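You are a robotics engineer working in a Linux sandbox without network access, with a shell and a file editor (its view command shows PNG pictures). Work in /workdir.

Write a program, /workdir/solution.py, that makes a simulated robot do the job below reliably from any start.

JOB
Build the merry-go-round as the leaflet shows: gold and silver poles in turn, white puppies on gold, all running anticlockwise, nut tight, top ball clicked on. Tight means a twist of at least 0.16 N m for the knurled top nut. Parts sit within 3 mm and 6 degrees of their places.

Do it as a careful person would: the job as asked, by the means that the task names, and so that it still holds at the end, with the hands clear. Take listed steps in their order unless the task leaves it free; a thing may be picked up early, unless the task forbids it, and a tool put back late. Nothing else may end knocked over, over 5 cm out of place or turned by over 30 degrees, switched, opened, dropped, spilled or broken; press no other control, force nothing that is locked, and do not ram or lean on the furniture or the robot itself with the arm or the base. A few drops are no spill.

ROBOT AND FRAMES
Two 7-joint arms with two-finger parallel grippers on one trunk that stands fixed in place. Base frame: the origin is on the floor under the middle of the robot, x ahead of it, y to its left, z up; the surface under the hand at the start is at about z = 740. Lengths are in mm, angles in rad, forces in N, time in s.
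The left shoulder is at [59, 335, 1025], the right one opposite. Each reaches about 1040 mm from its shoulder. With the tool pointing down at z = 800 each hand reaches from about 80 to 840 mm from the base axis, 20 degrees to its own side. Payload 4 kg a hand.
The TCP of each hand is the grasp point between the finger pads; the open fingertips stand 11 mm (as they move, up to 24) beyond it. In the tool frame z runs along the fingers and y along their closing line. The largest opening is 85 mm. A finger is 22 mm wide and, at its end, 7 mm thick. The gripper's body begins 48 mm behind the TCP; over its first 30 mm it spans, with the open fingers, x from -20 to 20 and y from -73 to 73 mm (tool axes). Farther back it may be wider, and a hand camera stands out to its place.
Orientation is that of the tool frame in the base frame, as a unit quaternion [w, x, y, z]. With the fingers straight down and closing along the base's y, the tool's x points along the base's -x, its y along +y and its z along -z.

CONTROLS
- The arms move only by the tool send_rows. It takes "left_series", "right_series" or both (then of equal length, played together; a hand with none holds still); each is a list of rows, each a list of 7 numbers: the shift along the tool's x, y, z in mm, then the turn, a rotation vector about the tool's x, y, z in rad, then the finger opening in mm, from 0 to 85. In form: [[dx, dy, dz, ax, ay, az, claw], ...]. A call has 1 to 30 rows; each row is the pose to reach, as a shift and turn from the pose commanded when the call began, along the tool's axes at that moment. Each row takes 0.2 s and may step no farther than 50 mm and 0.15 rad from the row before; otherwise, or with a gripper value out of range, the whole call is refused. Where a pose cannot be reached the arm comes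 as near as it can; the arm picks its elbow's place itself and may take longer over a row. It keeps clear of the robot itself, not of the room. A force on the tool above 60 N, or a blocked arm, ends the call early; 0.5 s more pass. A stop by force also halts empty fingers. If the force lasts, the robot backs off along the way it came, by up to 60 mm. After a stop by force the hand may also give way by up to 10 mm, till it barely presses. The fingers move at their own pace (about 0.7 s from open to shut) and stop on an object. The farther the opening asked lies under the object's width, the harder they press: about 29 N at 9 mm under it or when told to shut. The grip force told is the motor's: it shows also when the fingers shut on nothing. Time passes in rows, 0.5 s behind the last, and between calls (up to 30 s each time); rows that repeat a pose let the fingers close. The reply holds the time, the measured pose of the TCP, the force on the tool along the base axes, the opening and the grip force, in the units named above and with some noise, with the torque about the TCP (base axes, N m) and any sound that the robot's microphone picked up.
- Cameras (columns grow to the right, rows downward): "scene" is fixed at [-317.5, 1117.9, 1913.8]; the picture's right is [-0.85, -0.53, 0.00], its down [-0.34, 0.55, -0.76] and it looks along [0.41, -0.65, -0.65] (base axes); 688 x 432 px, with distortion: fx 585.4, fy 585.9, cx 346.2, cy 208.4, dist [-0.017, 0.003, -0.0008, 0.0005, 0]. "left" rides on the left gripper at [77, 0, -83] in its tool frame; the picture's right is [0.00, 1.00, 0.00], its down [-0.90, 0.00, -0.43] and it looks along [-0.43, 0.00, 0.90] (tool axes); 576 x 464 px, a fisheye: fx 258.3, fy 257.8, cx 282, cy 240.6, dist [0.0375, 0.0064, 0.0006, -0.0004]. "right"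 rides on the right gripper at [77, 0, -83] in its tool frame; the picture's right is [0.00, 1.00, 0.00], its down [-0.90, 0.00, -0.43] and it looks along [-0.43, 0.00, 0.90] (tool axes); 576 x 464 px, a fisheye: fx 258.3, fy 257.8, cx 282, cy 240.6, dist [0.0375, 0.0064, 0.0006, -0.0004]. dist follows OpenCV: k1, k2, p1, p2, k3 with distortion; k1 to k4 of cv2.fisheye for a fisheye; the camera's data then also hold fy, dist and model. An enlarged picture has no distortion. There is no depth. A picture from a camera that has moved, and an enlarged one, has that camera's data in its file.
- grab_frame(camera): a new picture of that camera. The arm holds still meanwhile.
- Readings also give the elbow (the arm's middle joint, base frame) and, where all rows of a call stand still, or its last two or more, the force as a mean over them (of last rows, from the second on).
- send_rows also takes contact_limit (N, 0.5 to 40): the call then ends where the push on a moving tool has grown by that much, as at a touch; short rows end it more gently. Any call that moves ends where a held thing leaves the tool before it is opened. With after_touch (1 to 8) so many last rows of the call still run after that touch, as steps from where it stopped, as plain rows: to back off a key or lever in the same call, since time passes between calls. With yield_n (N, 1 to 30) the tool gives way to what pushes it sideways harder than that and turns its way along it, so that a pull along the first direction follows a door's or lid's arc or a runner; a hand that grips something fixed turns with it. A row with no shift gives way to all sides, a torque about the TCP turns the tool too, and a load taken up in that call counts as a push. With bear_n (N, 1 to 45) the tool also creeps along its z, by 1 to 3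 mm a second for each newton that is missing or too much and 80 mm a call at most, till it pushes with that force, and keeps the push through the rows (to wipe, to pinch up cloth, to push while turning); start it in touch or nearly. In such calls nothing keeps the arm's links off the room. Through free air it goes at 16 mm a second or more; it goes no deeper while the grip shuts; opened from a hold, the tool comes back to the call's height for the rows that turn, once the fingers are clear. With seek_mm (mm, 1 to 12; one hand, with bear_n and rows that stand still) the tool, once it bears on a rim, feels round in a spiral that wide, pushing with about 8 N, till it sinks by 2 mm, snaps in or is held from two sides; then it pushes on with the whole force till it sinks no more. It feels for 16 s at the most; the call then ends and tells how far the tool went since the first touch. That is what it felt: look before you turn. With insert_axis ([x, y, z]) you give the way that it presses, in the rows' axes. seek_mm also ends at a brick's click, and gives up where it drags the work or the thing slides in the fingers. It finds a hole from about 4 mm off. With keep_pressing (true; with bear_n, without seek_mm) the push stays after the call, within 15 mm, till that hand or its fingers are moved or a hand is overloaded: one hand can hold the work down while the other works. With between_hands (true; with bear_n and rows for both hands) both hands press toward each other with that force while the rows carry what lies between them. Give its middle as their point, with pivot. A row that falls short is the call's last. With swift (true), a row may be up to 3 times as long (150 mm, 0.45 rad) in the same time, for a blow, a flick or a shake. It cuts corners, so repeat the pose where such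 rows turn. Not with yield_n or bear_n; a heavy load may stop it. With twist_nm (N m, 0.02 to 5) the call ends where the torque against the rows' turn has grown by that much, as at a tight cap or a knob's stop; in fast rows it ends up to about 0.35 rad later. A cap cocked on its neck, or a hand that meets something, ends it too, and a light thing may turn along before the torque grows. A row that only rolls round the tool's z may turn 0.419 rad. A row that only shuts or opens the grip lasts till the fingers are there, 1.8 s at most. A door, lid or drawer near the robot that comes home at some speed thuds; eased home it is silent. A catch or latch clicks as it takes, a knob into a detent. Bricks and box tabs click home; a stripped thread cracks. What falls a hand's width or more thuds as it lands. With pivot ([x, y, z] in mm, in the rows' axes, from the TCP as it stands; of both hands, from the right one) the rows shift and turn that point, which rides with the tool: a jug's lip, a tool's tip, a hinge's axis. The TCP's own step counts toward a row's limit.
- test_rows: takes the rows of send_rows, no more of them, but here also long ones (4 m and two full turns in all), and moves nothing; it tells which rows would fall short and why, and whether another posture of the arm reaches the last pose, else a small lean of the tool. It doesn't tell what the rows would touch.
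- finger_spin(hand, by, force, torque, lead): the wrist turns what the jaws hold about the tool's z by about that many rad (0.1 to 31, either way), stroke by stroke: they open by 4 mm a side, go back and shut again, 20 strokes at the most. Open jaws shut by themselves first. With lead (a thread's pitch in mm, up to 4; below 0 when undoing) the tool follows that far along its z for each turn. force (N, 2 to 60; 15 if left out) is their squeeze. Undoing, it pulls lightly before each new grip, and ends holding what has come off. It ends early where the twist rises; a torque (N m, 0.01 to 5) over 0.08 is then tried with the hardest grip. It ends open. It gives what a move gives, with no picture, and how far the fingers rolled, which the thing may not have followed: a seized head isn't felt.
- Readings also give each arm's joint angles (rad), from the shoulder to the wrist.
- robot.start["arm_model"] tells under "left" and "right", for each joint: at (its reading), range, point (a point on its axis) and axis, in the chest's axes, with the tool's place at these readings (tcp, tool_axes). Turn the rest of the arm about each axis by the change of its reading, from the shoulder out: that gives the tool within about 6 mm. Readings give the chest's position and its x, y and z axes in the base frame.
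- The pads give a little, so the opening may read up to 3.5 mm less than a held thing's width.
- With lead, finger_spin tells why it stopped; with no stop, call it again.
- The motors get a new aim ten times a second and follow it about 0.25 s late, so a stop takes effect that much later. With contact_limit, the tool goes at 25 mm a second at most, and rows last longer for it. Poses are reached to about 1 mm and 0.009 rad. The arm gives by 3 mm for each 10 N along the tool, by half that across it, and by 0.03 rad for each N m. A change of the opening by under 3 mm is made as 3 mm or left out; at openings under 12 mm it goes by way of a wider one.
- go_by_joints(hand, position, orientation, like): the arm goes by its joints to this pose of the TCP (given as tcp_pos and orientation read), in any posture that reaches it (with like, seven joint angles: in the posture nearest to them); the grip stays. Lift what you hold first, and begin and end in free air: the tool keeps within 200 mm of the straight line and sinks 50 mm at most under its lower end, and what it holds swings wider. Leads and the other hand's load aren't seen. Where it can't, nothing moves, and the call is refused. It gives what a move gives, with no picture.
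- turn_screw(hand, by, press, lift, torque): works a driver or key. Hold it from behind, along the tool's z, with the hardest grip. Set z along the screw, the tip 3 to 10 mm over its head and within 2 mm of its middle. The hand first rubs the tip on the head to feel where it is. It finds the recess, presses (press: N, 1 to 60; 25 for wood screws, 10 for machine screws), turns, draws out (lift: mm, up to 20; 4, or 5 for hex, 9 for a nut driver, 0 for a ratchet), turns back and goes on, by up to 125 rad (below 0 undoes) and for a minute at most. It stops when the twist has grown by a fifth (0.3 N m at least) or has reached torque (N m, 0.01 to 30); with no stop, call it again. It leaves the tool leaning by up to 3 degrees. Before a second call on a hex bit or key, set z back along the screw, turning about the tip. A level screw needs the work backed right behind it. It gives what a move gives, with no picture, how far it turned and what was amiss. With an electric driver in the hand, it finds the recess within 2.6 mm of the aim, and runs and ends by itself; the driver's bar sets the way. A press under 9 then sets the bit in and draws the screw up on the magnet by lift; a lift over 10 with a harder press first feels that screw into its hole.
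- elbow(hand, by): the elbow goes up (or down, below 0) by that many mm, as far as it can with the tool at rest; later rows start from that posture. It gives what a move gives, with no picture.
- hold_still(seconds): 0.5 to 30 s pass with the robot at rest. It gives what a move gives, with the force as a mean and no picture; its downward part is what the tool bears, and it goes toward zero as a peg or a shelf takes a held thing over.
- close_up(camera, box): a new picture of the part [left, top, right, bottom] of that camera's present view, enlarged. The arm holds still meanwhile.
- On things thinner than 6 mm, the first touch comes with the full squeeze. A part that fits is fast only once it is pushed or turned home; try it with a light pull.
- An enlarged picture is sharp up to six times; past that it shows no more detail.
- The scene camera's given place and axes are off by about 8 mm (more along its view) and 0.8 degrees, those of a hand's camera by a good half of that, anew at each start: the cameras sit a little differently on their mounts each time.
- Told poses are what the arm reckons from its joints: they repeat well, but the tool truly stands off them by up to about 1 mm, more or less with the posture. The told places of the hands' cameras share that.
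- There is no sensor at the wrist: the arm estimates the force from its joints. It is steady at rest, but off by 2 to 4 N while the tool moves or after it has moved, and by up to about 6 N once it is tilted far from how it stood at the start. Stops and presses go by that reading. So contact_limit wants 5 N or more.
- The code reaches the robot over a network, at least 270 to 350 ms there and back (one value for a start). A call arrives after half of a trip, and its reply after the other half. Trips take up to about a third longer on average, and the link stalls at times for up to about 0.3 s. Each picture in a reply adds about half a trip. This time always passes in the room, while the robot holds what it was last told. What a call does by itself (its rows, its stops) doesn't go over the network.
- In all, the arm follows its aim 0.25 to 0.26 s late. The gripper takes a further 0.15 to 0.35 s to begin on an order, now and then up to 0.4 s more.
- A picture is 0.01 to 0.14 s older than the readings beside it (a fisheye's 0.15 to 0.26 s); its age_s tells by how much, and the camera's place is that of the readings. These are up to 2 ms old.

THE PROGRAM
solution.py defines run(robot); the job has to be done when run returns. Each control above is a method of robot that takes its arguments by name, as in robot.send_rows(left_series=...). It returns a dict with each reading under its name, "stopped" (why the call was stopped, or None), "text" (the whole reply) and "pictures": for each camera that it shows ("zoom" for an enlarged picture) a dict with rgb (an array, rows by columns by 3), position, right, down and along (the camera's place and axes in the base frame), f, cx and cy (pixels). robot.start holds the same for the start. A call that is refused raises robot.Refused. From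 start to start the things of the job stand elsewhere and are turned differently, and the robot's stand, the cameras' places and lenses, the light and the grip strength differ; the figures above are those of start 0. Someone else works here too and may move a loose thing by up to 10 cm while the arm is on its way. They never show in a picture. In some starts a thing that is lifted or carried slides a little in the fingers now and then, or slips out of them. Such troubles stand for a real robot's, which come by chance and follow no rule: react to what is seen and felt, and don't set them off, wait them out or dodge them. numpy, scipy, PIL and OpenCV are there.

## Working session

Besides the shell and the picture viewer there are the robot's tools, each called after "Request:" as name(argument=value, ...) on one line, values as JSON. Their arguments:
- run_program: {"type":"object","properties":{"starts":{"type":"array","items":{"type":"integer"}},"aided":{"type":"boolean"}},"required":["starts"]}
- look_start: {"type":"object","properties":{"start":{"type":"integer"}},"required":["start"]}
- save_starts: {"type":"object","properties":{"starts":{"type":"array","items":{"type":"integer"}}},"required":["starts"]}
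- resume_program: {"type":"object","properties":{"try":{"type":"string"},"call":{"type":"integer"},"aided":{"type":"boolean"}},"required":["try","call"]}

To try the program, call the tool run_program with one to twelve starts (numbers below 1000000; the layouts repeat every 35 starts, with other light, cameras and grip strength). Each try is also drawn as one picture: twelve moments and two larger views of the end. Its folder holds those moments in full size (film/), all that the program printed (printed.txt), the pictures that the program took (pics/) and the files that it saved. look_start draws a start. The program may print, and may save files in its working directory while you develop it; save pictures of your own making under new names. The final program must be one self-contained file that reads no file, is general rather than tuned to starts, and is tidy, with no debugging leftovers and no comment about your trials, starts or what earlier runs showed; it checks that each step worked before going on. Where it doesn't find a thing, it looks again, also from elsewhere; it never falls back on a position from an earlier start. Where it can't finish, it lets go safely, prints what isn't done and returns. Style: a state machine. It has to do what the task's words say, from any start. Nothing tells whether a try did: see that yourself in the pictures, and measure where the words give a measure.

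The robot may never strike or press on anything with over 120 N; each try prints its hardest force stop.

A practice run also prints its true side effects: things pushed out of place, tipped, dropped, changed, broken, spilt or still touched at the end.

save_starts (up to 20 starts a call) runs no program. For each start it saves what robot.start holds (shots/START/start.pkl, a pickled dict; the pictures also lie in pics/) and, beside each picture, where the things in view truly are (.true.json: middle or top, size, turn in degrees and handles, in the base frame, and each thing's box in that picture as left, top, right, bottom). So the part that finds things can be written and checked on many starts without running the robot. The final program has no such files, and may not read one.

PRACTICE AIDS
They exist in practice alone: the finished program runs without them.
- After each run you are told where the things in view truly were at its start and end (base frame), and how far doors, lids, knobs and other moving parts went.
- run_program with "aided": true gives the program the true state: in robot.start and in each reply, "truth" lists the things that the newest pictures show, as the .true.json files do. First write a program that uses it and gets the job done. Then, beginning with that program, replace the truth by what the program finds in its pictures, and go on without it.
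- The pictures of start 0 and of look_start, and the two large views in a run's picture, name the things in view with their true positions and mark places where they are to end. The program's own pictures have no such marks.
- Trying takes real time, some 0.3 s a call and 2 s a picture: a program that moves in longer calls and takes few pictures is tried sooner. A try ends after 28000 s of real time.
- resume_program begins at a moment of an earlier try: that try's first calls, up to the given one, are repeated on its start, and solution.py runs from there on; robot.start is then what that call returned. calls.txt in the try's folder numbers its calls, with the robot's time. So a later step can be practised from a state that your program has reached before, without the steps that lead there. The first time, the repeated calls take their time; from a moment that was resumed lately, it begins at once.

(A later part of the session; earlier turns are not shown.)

```bash
cd /workdir; sed -n 271,580p dev/src/70_job.py
```

```text
        self.base.put(T)
        self.base.misses.clear()

    def measure_turntable(self, views):
        table = self.turntable
        T, quality = located(views, table.shape, [table.T @ skew for skew in skews(28, 2)], 2, [1.5, 1.5, 1.5, 0.01, 0.01, 0.05],
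                             self.scene.solids([table]))
        if quality < self.demand - 0.1:
            raise self.missed(table)
        table.shift_to(T)
        table.misses.clear()

    def on_turntable(self, views, part, rise=0.7):
        """The fit of a built-in pole or puppy, which may lean and turn within the play of the socket."""
        pole = part if part in self.poles else part.carrier
        offset = inverse(pole.T) @ part.T
        return located(views, part.shape, [T @ offset for T in leanings(pole.T)], 0, [0.4, 0.4, rise, 0.04, 0.04, 0.003 if part is pole else 0.06],
                       self.scene.solids([part]), pivot=carry(inverse(offset), 5 * Z))

    def inspect(self):
        """Measures where the part lies."""
        part = self.part
        T, quality = measured(self.views_of(part, self.pick.tool), part, self.scene)
        if quality < self.demand:
            raise self.missed(part)
        part.shift_to(T)
        part.misses.clear()
        if self.step.carrier and self.is_seated(T):
            return self.done
        self.pick = self.plan([self.hand], self.step)
        return self.grasp if self.pick else self.next_step

    def grasp(self):
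        hand, part, (_, style, flip, _, tool, opening, _) = self.hand, self.part, self.pick
        hand.claw = opening
        hand.travel(shifted(tool, Z * approach_height(part)), [tool])
        view = hand.look(part.middle, min(part.shape.radius + 8, 70))
        if fit([view], part.shape, part.T, [0.3, 0.3, 0.3, 0.002, 0.002, 0.005], self.scene.solids([part]), 1.2).quality < self.demand - 0.05:
            raise self.missed(part)
        self.descend(tool)
        hand.set_claw(0)
        if not -4.5 < hand.width - style.width < 2.5:
            raise Stuck(f'the fingers closed to {hand.width} mm on the {part.kind.name}')
        error = inverse(hand.T) @ tool
        hand.grip = pose(error[:3, 3] * [1, 0, 1], turn(Y, rotvec(error[:3, :3])[1])) @ inverse(tool) @ part.T @ flip
        hand.load, hand.held_width = part, hand.width
        self.origin = part.T, part.carrier
        part.put(None)
        hand.rise(40, 10)
        return self.insert

    def descend(self, tool):
        if self.hand.glide(shifted(tool, 4 * Z), 12, 0, contact_limit=8) or self.hand.glide(tool, 2, 2, contact_limit=8):
            raise Stuck('the fingers met something')

    def check_grip(self):
        """Measures how the part lies in the fingers, and gives the picture that shows it."""
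        hand, part, style = self.hand, self.part, self.pick.style
        middle = part.shape.middle if part.shape.radius < 60 else style.point
        view = hand.look(carry(hand.T @ hand.grip, middle) - 6 * Z, min(part.shape.radius + 10, 60))
        view.screens = [(gripper(round(hand.width - 1.5)), view.tool)]
        T, quality = in_fingers(view, part.shape, hand.grip, style.point, self.scene.solids())
        if quality < 0.35:
            raise Stuck(f'the {part.kind.name} is not seen in the fingers')
        hand.grip = inverse(view.tool) @ T
        view.screens = hand.bodies(view.tool)
        return view

    def tool_at(self, height):
        """The tool pose that holds the part at this height over its seat."""
        return shifted(self.place.seat @ inverse(self.hand.grip), height * Z)

    def lower(self, goal, step, limit):
        """Lowers the tool to the goal, or till it is blocked; tells how far above the goal it is then."""
        hand = self.hand
        while True:
            before = hand.T[2, 3]
            if not hand.glide(goal, step, 2, contact_limit=limit) or before - hand.T[2, 3] < 1.5:
                return hand.T[2, 3] - goal[2, 3]

    def insert(self):
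        hand, (_, part, carrier, _, entry) = self.hand, self.step
        self.place = plan_place(hand, part, self.pick.style.width, hand.grip, self.seat, entry)
        if not self.place:
            return self.set_down
        aside = np.zeros(3)
        if carrier:
            target, T = ROD_TIP if carrier is self.base else carrier.shape, self.leaning if carrier in self.poles else carrier.T
            aside[:2] = (carry(T, POLE_TOP * Z) - carry(carrier.T, POLE_TOP * Z))[:2]
        hand.travel(shifted(self.tool_at(entry + HOVER), aside), [self.tool_at(0)])
        view = self.check_grip()
        if carrier and 0 < fit([view], target, T, [1, 1, 1, 0.005, 0.005, 0.01], self.scene.solids([carrier])).quality < 0.35:
            raise self.missed(carrier)
        if not hand.reaches([self.tool_at(entry), self.tool_at(0)]):
            raise Stuck('the arm cannot go down to the seat')
        hand.glide(shifted(self.tool_at(entry + 2.5), aside), 3)
        if self.lower(shifted(self.tool_at(max(entry - 6, 0.7)), aside), 1.5, 6) > (2.5 if entry else 3.5):
            raise Stuck(f'the {part.kind.name} does not go on')
        if aside.any():
            hand.glide(self.tool_at(entry - 7), 1)
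        if self.lower(self.tool_at(1.8 if carrier and carrier is not self.base else 0.3), 6, 9) > (7 if entry > 20 else 3):
            raise Stuck(f'the {part.kind.name} sticks')
        return self.release

    def release(self):
        hand, step = self.hand, self.step
        hand.unload()
        hand.set_claw(self.place.opening)
        step.part.put(self.place.seat, step.carrier)
        hand.glide(shifted(hand.T, Z * max(step.entry + HOVER, 35)), 20)
        return self.check if step.carrier else self.next_step

    def is_seated(self, T):
        """Whether the part is in its seat when it has this pose."""
        kind, seat = self.part.kind, self.seat
        off = carry(T, kind.shape.middle) - carry(seat, kind.shape.middle)
        errors = [inverse(seat @ spin) @ T @ flip for spin in kind.seatings for flip in kind.flips]
        return (np.linalg.norm(off[:2]) < 7 and abs(off[2]) < 3.5
                and any(error[2, 2] > np.cos(0.14) and error[0, 0] > np.cos(0.3) for error in errors))

    def sits(self, views):
        """Whether the pictures show the part in its seat."""
        part = self.part
        if part.carrier is self.base:
            T, quality = located(views, part.shape, [part.T], 0, [0.6, 0.6, 5, 0.01, 0.01, 0.05], self.scene.solids([part]))
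        else:
            T, quality = self.on_turntable(views, part, 5)
        return quality > self.demand - 0.1 and self.is_seated(T)

    def check(self):
        hand, part = self.hand, self.part
        if not (self.sits([hand.look(part.middle, part.shape.radius + 8)]) or self.sits(self.views_of(part, hand.T))):
            if self.step.state == self.choose:
                part.put(part.T)
            raise Stuck(f'the {part.kind.name} is not in its place')
        return self.done

    def done(self):
        part = self.part
        part.put(max((self.seat @ spin for spin in part.kind.seatings), key=lambda T: T[:3, 0] @ part.T[:3, 0]), self.step.carrier)
        self.steps.pop(0)
        self.setbacks = self.passes = 0
        return self.next_step

    # -- setting right and fastening what is built in

    def review(self):
        """Before the canopy covers them, looks for poles and puppies that stand askew within their play."""
        table, self.crooked = self.turntable, []
        self.passes += 1
        self.use(max(self.hands, key=lambda hand: hand.arm.side * table.T[1, 3]))
        above = pose(table.middle + 100 * Z, tool_axes(np.pi + 1.2 * (self.passes - 1)))
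        views = self.two_views(table.shape, table.T, 60 * Z, 95, above, self.scene.riders(self.base))
        self.measure_turntable(views)
        for part in self.poles + self.puppies:
            T, quality = self.on_turntable(views, part)
            if quality < self.demand - 0.1:
                raise Stuck(f'a {part.kind.name} is not seen in its place')
            if part in self.poles and angle_between(T[:3, 2], Z) > 0.03:
                self.crooked.append((part, T, POLE_TIP_GRIPS))
            elif part in self.puppies and abs(wrap(heading(T[:3, 0]) - heading(part.T[:3, 0]))) > 0.055:
                self.crooked.append((part, T, PUPPY_GRIPS))
        return self.straighten if self.crooked and self.passes <= 5 else self.done

    def straighten(self):
        """Takes a part as it stands, moves it to where it should stand and lets go."""
        part, T, grips = self.crooked.pop()
        pick = plan_pick(self.hands, part, grips)
        if pick:
            self.use(pick.hand)
            hand, tool = self.hand, between(pick.tool, T @ inverse(part.T) @ pick.tool, 0.7)
            hand.claw = pick.opening
            hand.travel(shifted(tool, Z * approach_height(part)), [tool])
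            self.descend(tool)
            hand.set_claw(0)
            hand.glide(pick.tool, 1)
            hand.set_claw(pick.opening)
            hand.rise(40, 15)
        return self.straighten if self.crooked else self.review

    def come_to(self, grips, shut=False):
        """Measures the part that sits on the top of the rod and brings the fingers to it."""
        part = self.part
        pick = plan_pick(self.hands, part, grips)
        if not pick:
            raise Stuck(f'the {part.kind.name} is out of reach')
        self.use(pick.hand)
        views = self.views_of(part, pick.tool)
        T, quality = best_of(located(views, part.shape, [shifted(part.T, -sunk * Z)], 4, [2, 2, 3, 0.01, 0.01, 0.001],
                                     self.scene.solids([part])) for sunk in (0, 4, 8))
        if quality < self.demand:
            raise self.missed(self.base)
        shift = carry(T, part.shape.middle) - part.middle
        self.base.put(shifted(self.base.T, shift * [1, 1, 0]))
        part.shift_to(shifted(part.T, shift * Z))
        tool, self.hand.claw = shifted(pick.tool, shift), 0 if shut else pick.opening
        self.hand.travel(shifted(tool, 25 * Z), [tool])
        self.descend(tool)

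    def screw(self):
        """Turns the nut till the twist rises well over what counts as tight."""
        self.come_to(NUT.grips[:1])
        hand = self.hand
        for by, torque in TWISTS:
            stopped = hand.read(self.robot.finger_spin(hand=hand.side, by=by, lead=PITCH, torque=torque))['stopped']
            if stopped:
                break
        hand.claw = hand.width
        hand.rise(35, 20)
        if 'torque asked' not in (stopped or ''):
            raise Stuck(f'the nut is not tight: {stopped}')
        self.part.put(self.seat, self.base)
        return self.check

    def click(self):
        """Presses on the ball with the shut fingertips, ever harder, till it snaps in."""
        if not any(hand.snapped for hand in self.hands):
            self.come_to(PRESS_ON_BALL, shut=True)
            hand = self.hand
            rest, top = hand.force[2], hand.T[2, 3]
            while not hand.snapped and hand.force[2] - rest < 48 and top - hand.T[2, 3] < 14:
                hand.send([hand.row(shifted(hand.T, -1.5 * Z))] * 2)
            missed = top - hand.T[2, 3] >= 14
            hand.rise(50, 10)
            if missed:
                raise Stuck('the fingers missed the ball')
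        self.part.put(self.seat, self.base)
        return self.check

    def finish(self):
        for hand in self.hands:
            self.park(hand)

    # -- trouble

    def recover(self):
        hand, part = self.hand, self.part
        if not hand.load and hand.claw == 0:
            hand.open_by(8)
        if hand.room(hand.T) < 9:
            hand.rise(20, 10)
        if self.uncalibrated:
            return self.survey
        if hand.load:
            return self.aim if self.setbacks % 2 and not (self.base.misses or self.turntable.misses) else self.search
        if hand.lost:
            hand.lost = False
            for T, carrier in (self.origin, (self.seat, None)):
                if np.linalg.norm((part.middle - carry(T, part.shape.middle))[:2]) < 12:
                    part.put(T, carrier)
                    return self.next_step
            part.put(resting(part.kind, self.scene, part.middle)[0])
        return self.search

    def search(self):
        """Looks over the table for whatever is no longer where it was."""
        scene = self.scene
        self.look_round()
        self.find_base()
        loose = [thing for thing in scene.things if not thing.rides_on(self.base) and thing is not self.hand.load]
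        for thing in self.large:
            if thing in loose and (thing.misses or presence(self.views, thing, scene) < 0.25):
                find(self.views, [thing], scene, TABLE if thing in self.large[:3] else None)
        muddled = any(len(thing.misses) > 1 for thing in self.small)
        find(self.views, [thing for thing in loose if thing not in self.large and (
            thing.misses or (muddled and thing in self.small) or presence(self.views, thing, scene) < 0.25)], scene)
        self.sort_by_colour()
        return self.aim if self.pick and self.pick.hand.load else self.next_step

    def find_base(self):
        """Finds the base by the topmost wide part that it carries."""
        face = [thing for thing in (self.base, self.turntable, self.canopy) if thing.rides_on(self.base)][-1]
        base, before, carrier = self.base.T, face.T, face.carrier
        if self.base.misses or face.misses or presence(self.views, face, self.scene) < 0.25:
            find(self.views, [face], self.scene, before[2, 3])
            after = face.T
            swing = wrap(heading(after[:3, 0]) - heading(before[:3, 0]), np.pi / 3) * (face is self.turntable)
            face.put(before, carrier)
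            self.base.put(pose([*after[:2, 3], base[2, 3]], turn(Z, swing) @ base[:3, :3]))

    def set_down(self):
        """Puts a part that cannot be built in as it is held on a free place of the table."""
        hand, part = self.hand, self.part
        held = hand.T @ hand.grip
        rest = max(part.kind.rests, key=lambda rest: rest[2, :3] @ held[2, :3] + 0.01 * np.trace(rest[:3, :3].T @ held[:3, :3]))
        for aside in self.asides([rest]):
            if plan_place(hand, part, self.pick.style.width, hand.grip, aside.seat, 0.0):
                self.steps[:not self.step.carrier] = [aside]
                return self.insert
        raise Stuck(f'there is no room for the {part.kind.name}')

    def give_up(self):
        print('Not done:', ', '.join(f'{step.part.kind.name} ({step.state.__name__})' for step in self.steps if step.carrier))
        for hand in self.hands:
            if hand.load:
                hand.glide(shifted(hand.T, Z * (TABLE - hand.T[2, 3])), 6, 0, contact_limit=7)
                hand.unload()
                hand.open_by(10)
                hand.rise(60, 15)
        return self.finish


def run(robot):
    Job(robot).run()
```

```bash
cd /workdir; ls runs | tail -30; for s in 38 43 44; do echo == $s; grep -v "calibrate\b" runs/025_start$s/log.txt | cut -c1-220 | head -60; done
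```

```text
010_start7
011_start7
012_start7
013_start7
014_start7
015_start7
016_start7
017_start7
018_start7
019_start7
020_start7
021_start7
022_start7
023_start7
024_start0
024_start1
024_start14
024_start5
025_start35
025_start37
025_start38
025_start39
025_start41
025_start43
025_start44
025_start45
025_start46
025_start47
025_start48
025_start51
== 38
[0 t=0 real=0] survey bearing ring
[48 t=117 real=262] recover bearing ring
[48 t=117 real=262] survey bearing ring
[131 t=297 real=539] recover bearing ring
[131 t=297 real=539] survey bearing ring
[188 t=433 real=732] recover bearing ring
[188 t=433 real=732] survey bearing ring
[237 t=560 real=858] take_stock bearing ring
    [('leaflet', [717, -137, 874]), ('pole tray', [437, -339, 759]), ('puppy tray', [436, 161, 760]), ('base', [487, -75, 850]), ('turntable', [494, 161, 771]), ('canopy', [493, -321, 782]), ('bearing ring', [311, -174, 
[289 t=698 real=982] choose bearing ring
  !! choose: the bearing ring cannot be gripped
   plan 11.7 s None
[289 t=698 real=994] choose drum
   plan 0.6 s ('right', np.float64(1.8))
[291 t=719 real=1005] inspect drum
   meas#1 q=0.96 at [ 322.6 -168.1  762.6] d=[-1.5 -1.2 -0.5] rot=[ 0.3 -1.4 -0.6] lean=89.7 true-[-0.6 -0.9  0.4]
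   -> grasp
[297 t=728 real=1012] choose spacer
   plan 1.3 s ('right', np.float64(3.0))
[297 t=728 real=1014] inspect spacer
   meas#2 q=0.95 at [ 319.5 -307.8  773.7] d=[-1.6 -1.4 -0.9] rot=[-0.  -0.  -1.1] lean=0.0
   -> grasp
[304 t=740 real=1023] choose canopy
   plan 1.0 s ('right', np.float64(0.2))
[304 t=740 real=1024] inspect canopy
   meas#3 q=0.93 at [ 492.7 -322.   781.6] d=[-0.6 -1.1 -0. ] rot=[0. 0. 0.] lean=0.0
   -> grasp
[310 t=752 real=1034] choose bead
  !! choose: the bead cannot be gripped
   plan 3.8 s None
[310 t=752 real=1038] choose nut
   plan 0.4 s ('right', np.float64(-0.6))
[310 t=752 real=1039] inspect nut
   meas#4 q=0.97 at [ 319.9 -502.9  745.5] d=[-1.  -2.  -0.5] rot=[ 0.  -0.   0.1] lean=0.0
   -> grasp
[317 t=768 real=1049] choose top ball
   plan 0.3 s ('right', np.float64(-0.4))
[317 t=768 real=1050] inspect top ball
   meas#5 q=0.87 at [ 528.3 -450.2  766.5] d=[ 1.6  1.  -3.4] rot=[ 34.3 -68.  -41. ] lean=10.8
   -> grasp
== 43
[0 t=0 real=0] survey bearing ring
[74 t=175 real=293] take_stock bearing ring
    [('leaflet', [739, -23, 874]), ('pole tray', [485, -239, 759]), ('puppy tray', [485, 261, 759]), ('base', [481, 26, 850]), ('turntable', [543, 261, 771]), ('canopy', [541, -221, 781]), ('bearing ring', [369, -254, 76
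[126 t=316 real=493] choose bearing ring
   plan 7.0 s detour ('left', np.float64(8.7))
[126 t=316 real=501] inspect bearing ring
   meas#1 q=0.98 at [ 368.2 -253.7  762.2] d=[-0.7  0.5 -0.3] rot=[-0.  -0.  -0.4] lean=0.0 true-[ 0.8 -0.3 -0.2]
   -> grasp
[132 t=337 real=517] choose drum
   plan 1.7 s ('right', np.float64(2.9))
[135 t=348 real=525] inspect drum
   meas#2 q=0.95 at [407.2 -71.6 762.7] d=[-0.4 -2.7 -0.5] rot=[ 0.5 -0.5  3.4] lean=89.4 true-[0.8 0.6 0.3]
   -> grasp
[143 t=379 real=554] choose spacer
   plan 1.2 s ('right', np.float64(2.0))
[143 t=379 real=556] inspect spacer
   meas#3 q=0.86 at [ 369.7 -207.4  773.5] d=[ 0.6 -0.5 -1. ] rot=[-0.  -0.   2.1] lean=0.0
   -> grasp
[151 t=402 real=580] choose canopy
   plan 2.2 s ('right', np.float64(1.0))
[151 t=402 real=589] inspect canopy
   meas#4 q=0.95 at [ 541.3 -222.5  781.6] d=[ 0.2 -1.4  0.2] rot=[ 0.   0.  -0.2] lean=0.0
   -> grasp
[157 t=418 real=613] choose bead
  !! choose: the bead cannot be gripped
   plan 7.5 s None
[157 t=418 real=650] choose nut
   plan 0.7 s ('right', np.float64(1.8))
[157 t=418 real=653] inspect nut
   meas#5 q=0.93 at [ 414.4 -378.   745.5] d=[ 0.4 -0.5 -0.5] rot=[-0.  -0.   0.1] lean=0.0
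   -> grasp
[163 t=442 real=672] choose top ball
   plan 0.4 s ('right', np.float64(1.2))
[163 t=442 real=672] inspect top ball
   meas#6 q=0.70 at [ 511.4 -387.6  751. ] d=[ 1.3 -2.6 -1. ] rot=[ 2.6  6.9 -3.5] lean=83.5
  !! inspect: the top ball is not where it was
   -> recover
== 44
[0 t=0 real=0] survey bearing ring
   REFUSED go_by_joints it found no way there; nothing moved {'hand': 'right', 'position': [178.332, -334.79, 950.931], 'orientation': [-0.158, 0.689, 0.689, 0.158], 'like': [-0.162, -0.146, 0.591, 2.433, -0.271, 1.154, 
   REFUSED go_by_joints it found no way there; nothing moved {'hand': 'right', 'position': [178.332, -334.79, 950.931], 'orientation': [-0.158, 0.689, 0.689, 0.158], 'like': [-0.162, -0.146, 0.591, 2.433, -0.271, 1.154, 
   REFUSED go_by_joints it found no way there; nothing moved {'hand': 'right', 'position': [178.332, -334.79, 950.931], 'orientation': [-0.158, 0.689, 0.689, 0.158], 'like': [-0.162, -0.146, 0.591, 2.433, -0.271, 1.154, 
   travel stuck the right arm finds no way stuck_44.pkl
[44 t=115 real=264] recover bearing ring
[44 t=115 real=264] survey bearing ring
[127 t=292 real=521] take_stock bearing ring
    [('leaflet', [662, -41, 874]), ('pole tray', [387, -289, 759]), ('puppy tray', [399, 219, 759]), ('base', [428, -61, 850]), ('turntable', [457, 226, 771]), ('canopy', [443, -271, 782]), ('bearing ring', [269, -304, 7
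[179 t=437 real=708] choose bearing ring
   plan 6.5 s detour ('left', np.float64(7.8))
[179 t=437 real=719] inspect bearing ring
   meas#1 q=0.59 at [ 268.9 -305.2  765.2] d=[-0.4 -1.3  2.7] rot=[-24.6   4.4  13.5] lean=25.0 true-[ 0.1  1.2 -3.2]
  !! inspect: the bearing ring is not where it was
   -> recover
[185 t=457 real=740] choose drum
   plan 0.2 s ('right', np.float64(2.1))
[188 t=472 real=748] inspect drum
   meas#2 q=0.95 at [ 264.6 -122.   762.5] d=[ 0.1 -0.1 -0.5] rot=[-1.1  0.   2.5] lean=91.1 true-[-0.6 -0.   0.5]
   -> grasp
[194 t=481 real=757] choose spacer
   plan 1.6 s ('right', np.float64(3.1))
[194 t=481 real=759] inspect spacer
   meas#3 q=0.68 at [ 269.8 -257.1  774.6] d=[-0.5  0.5  0.1] rot=[ 0.  -0.   0.2] lean=0.0
  !! inspect: the spacer is not where it was
   -> recover
[200 t=490 real=769] choose canopy
   plan 1.0 s ('right', np.float64(0.4))
[200 t=490 real=770] inspect canopy
   meas#4 q=0.96 at [ 441.6 -271.8  781.7] d=[-1.2 -0.3 -0.1] rot=[ 0. -0.  0.] lean=0.0
   -> grasp
[206 t=504 real=782] choose bead
  !! choose: the bead cannot be gripped
   plan 6.0 s None
[206 t=504 real=788] choose nut
   plan 0.2 s ('right', np.float64(-1.0))
[206 t=504 real=788] inspect nut
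   meas#5 q=0.92 at [ 469.  -425.8  746.4] d=[-0.7  0.3 -0.1] rot=[-0.  -0.   0.1] lean=0.0
   -> grasp
[212 t=518 real=798] choose top ball
  !! choose: the top ball is not to be seen
   plan 0.0 s ('right', np.float64(-1.0))
```

```bash
cd /workdir; ls runs/025_start43 runs/025_start43/fits; for s in 35 37 39 41 45 46 47 48 51; do echo == $s; grep -E "meas#|!!|plan" runs/025_start$s/log.txt | cut -c1-150 | sed 's/np.float64//' ; done; cat dev/t14.py
```

```text
runs/025_start43:
calls.txt
film
film.png
fits
log.txt
pics
printed.txt
solution.py
views_74.pkl

runs/025_start43/fits:
001.pkl
001_inspect.jpg
002.pkl
002_inspect.jpg
003.pkl
003_inspect.jpg
004.pkl
004_inspect.jpg
005.pkl
005_inspect.jpg
006.pkl
006_inspect.jpg
cal1.jpg
cal1.pkl
cal2.jpg
cal2.pkl
cal3.jpg
cal3.pkl
cal4.jpg
cal4.pkl
== 35
   plan 10.6 s detour ('left', (6.1))
   meas#1 q=0.96 at [ 268.4 -254.5  763.7] d=[-0.2 -0.6  1.2] rot=[-0.  -0.  -0.4] lean=0.0 true-[ 0.6  0.5 -1.7]
   plan 0.8 s ('right', (2.8))
   meas#2 q=0.97 at [217.5 -63.7 761.9] d=[-1.1 -0.8 -1. ] rot=[-0.1  0.2  0.7] lean=90.0 true-[ 0.5 -0.3  1.1]
   plan 1.9 s ('right', (2.9))
   meas#3 q=0.99 at [ 268.6 -207.7  774.2] d=[-0.1 -0.7 -0.6] rot=[-0.  -0.  -1.3] lean=0.0
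   plan 1.4 s ('right', (0.8))
   meas#4 q=0.96 at [ 440.8 -221.7  781.5] d=[-0.6 -0.3 -0.6] rot=[0.  0.  0.1] lean=0.0
   plan 0.8 s ('right', (-0.2))
   meas#5 q=0.94 at [ 409.9 -402.4  748.3] d=[-1.2 -0.9  0.3] rot=[-0.  -0.  -0.9] lean=0.0
   plan 0.6 s ('right', (-0.2))
   meas#6 q=0.92 at [ 419.8 -348.4  764. ] d=[-0.5 -0.7 -0.2] rot=[-0.  -0.   0.1] lean=0.0
   plan 0.4 s ('right', (1.5))
   meas#7 q=0.76 at [ 306.3 -393.8  751.4] d=[ 1.1 -1.9 -0.7] rot=[ 0.1  0.1 14.1] lean=76.5
== 37
   plan 1.9 s ('right', (4.2))
   meas#1 q=0.99 at [ 368.6 -304.6  762.7] d=[-0.1 -0.7  0.2] rot=[ 0.  -0.  -0.4] lean=0.0 true-[ 0.4  0.6 -0.7]
   plan 1.1 s ('right', (2.3))
   meas#2 q=0.92 at [ 336.4 -117.   762.6] d=[-0.6 -0.4 -0.4] rot=[-0.   0.3  2.6] lean=90.0 true-[-0.4 -1.   0.4]
   plan 1.5 s ('right', (1.8))
   meas#3 q=1.00 at [ 369.1 -257.7  774.1] d=[-0.5 -1.2 -0.8] rot=[-0.  -0.   0.7] lean=0.0
   plan 1.9 s ('right', (0.6))
   meas#4 q=0.94 at [ 540.9 -271.5  781.6] d=[-0.1 -1.  -0.2] rot=[ 0.   0.  -0.1] lean=0.0
   plan 0.8 s ('right', (-0.4))
   meas#5 q=0.88 at [ 478.9 -443.6  748.1] d=[-0.9 -0.9  0.1] rot=[-0.  0. -0.] lean=0.0
   plan 0.6 s ('right', (-0.4))
   meas#6 q=0.96 at [ 387.6 -451.6  745.9] d=[ 0.2 -1.  -0.2] rot=[ 0.  -0.  -0.8] lean=0.0
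   plan 0.6 s ('right', (-0.7))
   meas#7 q=0.76 at [ 566.4 -404.6  769.1] d=[-1.  -3.1 -4.9] rot=[-47.3  66.2  62. ] lean=76.5
== 39
   plan 2.0 s ('right', (3.1))
   meas#1 q=0.99 at [ 418.6 -253.9  762.6] d=[-0.1 -0.3  0.1] rot=[ 0.  -0.   0.2] lean=0.0 true-[ 0.4 -0.1 -0.6]
   plan 1.2 s ('right', (2.1))
   meas#2 q=0.88 at [421.3 -65.4 762.8] d=[-0.2 -1.6 -0.1] rot=[ 5.20e+00 -1.00e-01  1.79e+02] lean=90.0 true-[0.7 0.4 0.1]
   plan 1.4 s ('right', (1.8))
   meas#3 q=0.98 at [ 419.  -207.2  774.5] d=[ 0.4 -1.   0. ] rot=[-0.  -0.   1.1] lean=0.0
   plan 2.1 s ('right', (1.3))
   meas#4 q=0.96 at [ 590.6 -221.2  782. ] d=[-0.3 -1.8  0.1] rot=[-0.   0.  -0.4] lean=0.0
   plan 0.5 s ('right', (0.6))
   meas#5 q=0.92 at [ 428.4 -381.4  748.4] d=[-0.6 -1.1  0.4] rot=[-0. -0. -0.] lean=0.0
   plan 0.6 s ('right', (0.1))
   meas#6 q=0.94 at [ 478.6 -398.5  746.2] d=[ 0.3 -1.9  0.1] rot=[ 0.  0. -0.] lean=0.0
   plan 0.3 s ('right', (-0.3))
   meas#7 q=0.84 at [ 543.1 -415.5  752.7] d=[-0.4 -1.1  0.7] rot=[ -6.5 -17.    1.4] lean=94.7
== 41
   plan 7.9 s detour ('right', (3.5))
   meas#1 q=0.91 at [ 318.9 -203.4  762.5] d=[-0.   0.3 -0. ] rot=[-0.  -0.   0.6] lean=0.0 true-[ 0.1 -0.6 -0.5]
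   plan 1.9 s ('right', (3.2))
   meas#2 q=0.94 at [ 319.2 -101.6  779.6] d=[-0.  -1.3 -0.4] rot=[-1.1 -0.5  0.7] lean=1.2 true-[-0.2 -0.4  0.4]
   plan 2.5 s ('left', (6.9))
   meas#3 q=1.00 at [ 318.7 -157.3  773.8] d=[-0.1 -0.5 -0.7] rot=[ 0.  -0.  -1.1] lean=0.0
   plan 2.4 s ('right', (1.4))
   meas#4 q=0.93 at [ 491.2 -171.6  782.5] d=[ 0.3 -1.5 -0.2] rot=[ 0.  -0.  -0.5] lean=0.0
   plan 0.9 s ('right', (0.2))
   meas#5 q=0.89 at [ 450.7 -361.3  748.2] d=[-1.7 -2.1  0.2] rot=[0.  0.  0.3] lean=0.0
   plan 0.7 s ('right', (0.3))
   meas#6 q=0.94 at [ 396.7 -361.9  746.4] d=[-0.2 -2.   0.2] rot=[ 0.  -0.   0.6] lean=0.0
   plan 0.7 s ('right', (0.0))
   meas#7 q=0.91 at [ 425.1 -288.6  774.3] d=[-0.1 -2.   0.1] rot=[0.  0.  1.3] lean=0.0
== 45
   plan 1.3 s ('right', (1.9))
   meas#1 q=0.99 at [ 418.3 -303.9  762.3] d=[-0.4  0.1 -0.2] rot=[ 0.  -0.  -0.1] lean=0.0 true-[ 0.7 -0.1 -0.3]
   plan 1.0 s ('right', (1.5))
   meas#2 q=0.87 at [ 384.2 -117.5  762.1] d=[-0.   0.7 -0.9] rot=[ 0.  -0.2 -8. ] lean=90.0 true-[-0.2 -0.5  0.9]
   plan 1.6 s ('right', (1.7))
   meas#3 q=0.91 at [ 419.  -257.3  773.9] d=[-0.1  0.1 -0.8] rot=[-0.  -0.   0.9] lean=0.0
   plan 2.0 s ('right', (1.0))
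   meas#4 q=0.94 at [ 590.7 -271.6  781.6] d=[-1. -1.  0.] rot=[ 0.   0.  -0.2] lean=0.0
  !! choose: the bead cannot be gripped
   plan 6.0 s None
   plan 0.6 s ('right', (-0.5))
   meas#5 q=0.95 at [ 492.4 -454.4  745.8] d=[ 0.1 -0.4 -0.3] rot=[0.  0.  0.2] lean=0.0
  !! choose: the top ball cannot be gripped
   plan 12.3 s None
== 46
   plan 7.9 s detour ('left', (7.3))
   meas#1 q=0.97 at [ 319.  -303.3  762.9] d=[0.2 0.5 0.4] rot=[-0.  -0.   0.4] lean=0.0 true-[-0.  -0.7 -0.9]
   plan 0.7 s ('right', (2.0))
   meas#2 q=0.93 at [ 316.2 -121.6  763. ] d=[-1.4 -0.7 -0. ] rot=[-0.1  1.2  1.5] lean=90.0 true-[-0.2 -0.4  0. ]
   plan 1.4 s ('right', (2.3))
   meas#3 q=0.95 at [ 318.9 -258.5  774.7] d=[ 0.1 -1.5 -0.1] rot=[-0.  -0.  -0.3] lean=0.0
   plan 1.0 s ('right', (0.5))
   meas#4 q=0.96 at [ 490.8 -271.9  782.3] d=[-0.6 -1.1  0.2] rot=[-0.   0.  -0.4] lean=0.0
  !! choose: the bead cannot be gripped
   plan 7.0 s None
   plan 0.5 s ('right', (0.8))
   meas#5 q=0.98 at [ 318.8 -388.2  764.3] d=[-1.3 -1.5  0. ] rot=[0.  0.  0.1] lean=0.0
   plan 0.7 s ('right', (-0.8))
   meas#6 q=0.78 at [ 442.6 -446.7  750.7] d=[-2.8 -4.6 -5.3] rot=[-45.3  60.5  66.5] lean=70.6
== 47
   plan 15.0 s detour ('left', (6.8))
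   meas#1 q=0.97 at [ 268.7 -204.   762.9] d=[0.  0.3 0.4] rot=[0.  0.  0.1] lean=0.0 true-[ 0.3 -0.  -0.9]
   plan 1.7 s ('right', (3.6))
   meas#2 q=0.94 at [ 268.9 -101.   779.8] d=[-0.   0.3 -0.2] rot=[-0.8 -0.1  1.5] lean=0.8 true-[ 0.1 -1.   0.2]
   plan 2.2 s ('left', (7.1))
   meas#3 q=0.96 at [ 268.7 -157.7  774.6] d=[-0.2 -0.3 -0. ] rot=[ 0.  -0.  -1.8] lean=0.0
   plan 2.4 s ('right', (1.4))
   meas#4 q=0.93 at [ 440.9 -171.9  782.1] d=[-0.5 -1.  -0.1] rot=[ 0.  -0.  -0.4] lean=0.0
   plan 0.2 s ('right', (4.4))
   meas#5 q=0.89 at [ 466.  -305.4  765.9] d=[ 1.5 -2.1 -5.3] rot=[ 46.8 -80.9 -46.8] lean=0.0
   plan 0.3 s ('right', (2.2))
   meas#6 q=0.90 at [ 296.5 -331.9  745.5] d=[-0.5 -2.1 -0.9] rot=[ 0.  -0.   0.2] lean=0.0
   plan 0.2 s ('right', (0.3))
   meas#7 q=0.81 at [ 384.2 -368.3  751.3] d=[ 0.1 -1.  -0.8] rot=[ 1.3 -0.9 13.7] lean=76.5
== 48
   plan 10.0 s detour ('left', (5.8))
   meas#1 q=0.99 at [ 266.8 -202.2  761.8] d=[-0.3  0.9 -0.7] rot=[-0.  -0.   0.4] lean=0.0 true-[ 0.2 -1.8  0.2]
   plan 2.0 s ('right', (3.7))
   meas#2 q=0.99 at [ 264.2 -101.3  780.1] d=[ 0.1 -1.9  0.1] rot=[-0.  -0.   2.5] lean=0.0 true-[ 0.8 -0.7 -0.1]
   plan 2.1 s ('left', (7.0))
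   meas#3 q=0.95 at [ 265.3 -156.6  774.1] d=[-0.   0.1 -0.4] rot=[ 0.  -0.   1.8] lean=0.0
   plan 2.1 s ('right', (1.3))
   meas#4 q=0.96 at [ 438.6 -166.7  782.5] d=[ 0.2 -0.9  0.8] rot=[-0.  -0.  -0.2] lean=0.0
   plan 0.6 s ('right', (1.4))
   meas#5 q=0.94 at [ 331.4 -365.6  748.6] d=[-0.7 -1.   0.6] rot=[ 0.   0.  -0.1] lean=0.0
   plan 0.7 s ('right', (0.3))
   meas#6 q=0.92 at [ 381.3 -366.7  746.2] d=[-0.2 -1.5  0.2] rot=[-0.  -0.   0.2] lean=0.0
   plan 0.3 s ('right', (0.2))
   meas#7 q=0.96 at [ 432.  -365.   752.1] d=[-0.2 -0.9  0.1] rot=[-0.2 -0.4  6. ] lean=76.5
== 51
  !! calibrate: the right camera could not be calibrated
  !! calibrate: the right camera could not be calibrated
  !! calibrate: the right camera could not be calibrated
  !! calibrate: the left camera could not be calibrated
  !! calibrate: the left camera could not be calibrated
  !! calibrate: the left camera could not be calibrated
  !! choose: the bearing ring cannot be gripped
   plan 15.8 s None
  !! choose: the drum cannot be gripped
   plan 24.2 s None
   plan 2.0 s ('right', (3.7))
   meas#1 q=0.91 at [ 269.2 -207.4  773.2] d=[-1.  -2.  -1.3] rot=[-0.  -0.   0.4] lean=0.0
   plan 1.0 s ('right', (0.7))
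   meas#2 q=0.70 at [ 442.1 -221.1  781.4] d=[-0.3 -1.2 -0.4] rot=[-0.2 -0.2 -0.2] lean=0.3
  !! inspect: the canopy is not where it was
  !! choose: the bead cannot be gripped
   plan 6.7 s None
   plan 0.7 s ('right', (1.2))
   meas#3 q=0.80 at [ 319.9 -398.2  746.3] d=[-0.  -1.9  0.3] rot=[3.2 0.  1.4] lean=3.2
  !! choose: the top ball cannot be gripped
   plan 16.1 s None
import sys; sys.path.insert(0,'/workdir/dev')
import harness,prog as P,numpy as np,time
from prog import *
np.set_printoptions(precision=1,suppress=True,linewidth=150)
job,e=harness.offline(sys.argv[1])
for k in range(4):
    t=time.time(); job.next_step(); part=job.part
    print(part.kind.name,part.middle,part.T[2,:3]); job.choose(); p=job.pick
    print('  ->','seat' if job.step.carrier else 'aside',job.seat[:3,3],job.seat[2,:3],p.hand.side,'w',p.style.width,'tilt',np.degrees(angle_between(p.tool[:3,2],-Z)).round(),'cost',round(p.cost,1),round(time.time()-t,1),'s')
    part.put(job.seat,job.step.carrier)
    if job.step.carrier: break
```

```bash
cd /workdir/dev; cat build.py ed.py sl.py; cat t15.py; ls ../shots | head -50; sed -n 1,200p ../runs/025_start43/log.txt | sed -n 1,8p | cut -c1-900
```

```text
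import glob,sys
def source(only=None):
    return '\n\n'.join(open(f).read().rstrip()+'\n' for f in sorted(glob.glob('/workdir/dev/src/*.py')) if only is None or f.split('/')[-1][:2] in only)
if __name__=='__main__':
    open('/workdir/dev/prog.py','w').write(source())
def edit(f,*pairs):
    s=open('/workdir/dev/src/'+f).read()
    for a,b in pairs:
        assert s.count(a)==1,(f,a,s.count(a))
        s=s.replace(a,b)
    open('/workdir/dev/src/'+f,'w').write(s)
def between(f,start,end,new):
    s=open('/workdir/dev/src/'+f).read(); assert s.count(start)==1,(start,s.count(start)); i=s.index(start); j=s.index(end,i+1) if end else len(s)
    open('/workdir/dev/src/'+f,'w').write(s[:i]+new+s[j:])
"""short log: one line per step"""
import sys,re
for f in sys.argv[1:]:
    print('=====',f); line=''
    for l in open(f+'/log.txt'):
        l=l.rstrip()
        m=re.match(r'\[(\d+) t=(\d+) real=(\d+)\] (\w+) ?(.*)',l)
        if m:
            if m[4] in('next_step','survey'): print(line); line=f'[{m[1]} {m[2]}s] {m[5]}:'
            elif m[4] in('recover','search','set_down','give_up','screw','click','review','straighten'): line+=f' <{m[4]}@{m[1]}>'
            continue
        m=re.match(r'\s+(\w+)#(\d+) q=([\d.]+) at \[.*?\] d=\[(.*?)\] rot=\[(.*?)\] lean=(.*)',l)
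        if m:
            d=[float(x) for x in m[4].split()]; n=sum(x*x for x in d)**.5
            line+=f' {m[1][0]}{m[2]}:{m[3][1:] if m[3][0]=="0" else "1"}'+(f'/{n:.1f}' if n>0.9 else ''); continue
        m=re.match(r'\s+pick (\w+) tilt (\S+) yaw (\S+) open (\S+)',l)
        if m: line+=f' ({m[1][0].upper()} t{m[2]} y{m[3]})'; continue
        m=re.match(r'\s+call (\d+) (\w+) stopped=(.*)',l)
        if m:
            t=m[3]; k='touch' if 'changed by as much' in t else 'LOST' if 'left the tool' in t else t[:150]
            z=re.search(r'p=\[.*?, .*?, (.*?)\]',t); line+=f' {{{m[1]} {k} z{z[1] if z else ""}}}'; continue
        if 'REFUSED' in l: line+=' REF'; continue
        line+='\n    '+l.strip()[:420]+'\n   '
    print(line)
"""sightings of things in saved surveys: t15.py run call kind..."""
from dv import *
import harness,prog as P
def views(run,n):
    V,H,d=load(f'/workdir/runs/{run}/views_{n}.pkl')
    for s in H: H[s].lens=d['lens'][s]
    return V,d
if __name__=='__main__':
    run,n=sys.argv[1:3]; V,d=views(run,n); job,_=harness.offline(f'/workdir/runs/{run}/ck_{n}.pkl'); sc=job.scene
    for t in job.small: t.put(None)
    for t in job.small+[job.ring]:
        if t.kind.name not in sys.argv[3:]: continue
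        t0=time.time(); sol=sc.solids([t])
        print(t.kind.name,'blobs',[b.round().astype(int).tolist() for b in blobs(V,t.kind,sc,sol,None)])
        for l,T in sightings(V,t,sc): print('   ',round(l,2),carry(T,t.shape.middle).round(),round(np.degrees(angle_between(T[:3,2],Z))))
        print(time.time()-t0)
0
1
10
11
12
13
14
15
16
17
18
19
2
20
21
22
23
24
25
26
27
28
29
3
30
31
32
33
34
4
5
6
7
8
9
[0 t=0 real=0] survey bearing ring
[24 t=48 real=193] calibrate bearing ring
   calibrate 8 q 0.72 [ 368.9 -254.2  758. ] [-4.94 -1.44 -2.38] [-0.36 -0.55  0.14]
[48 t=122 real=249] calibrate bearing ring
   calibrate 8 q 0.9 [542.6 259.9 758. ] [ 2.16 -1.24  1.06] [-0.1  -0.64 -0.07]
[74 t=175 real=293] take_stock bearing ring
    [('leaflet', [739, -23, 874]), ('pole tray', [485, -239, 759]), ('puppy tray', [485, 261, 759]), ('base', [481, 26, 850]), ('turntable', [543, 261, 771]), ('canopy', [541, -221, 781]), ('bearing ring', [369, -254, 763]), ('drum', [408, -69, 763]), ('spacer', [369, -207, 774]), ('top ball', [510, -385, 752]), ('nut', [414, -377, 746]), ('bead', [369, -295, 771])]
   calibrate 8 q 0.87 [480.7  24.7 740. ] [-6.2  -0.07 -1.83] [-0.15 -0.31  0.16]
```

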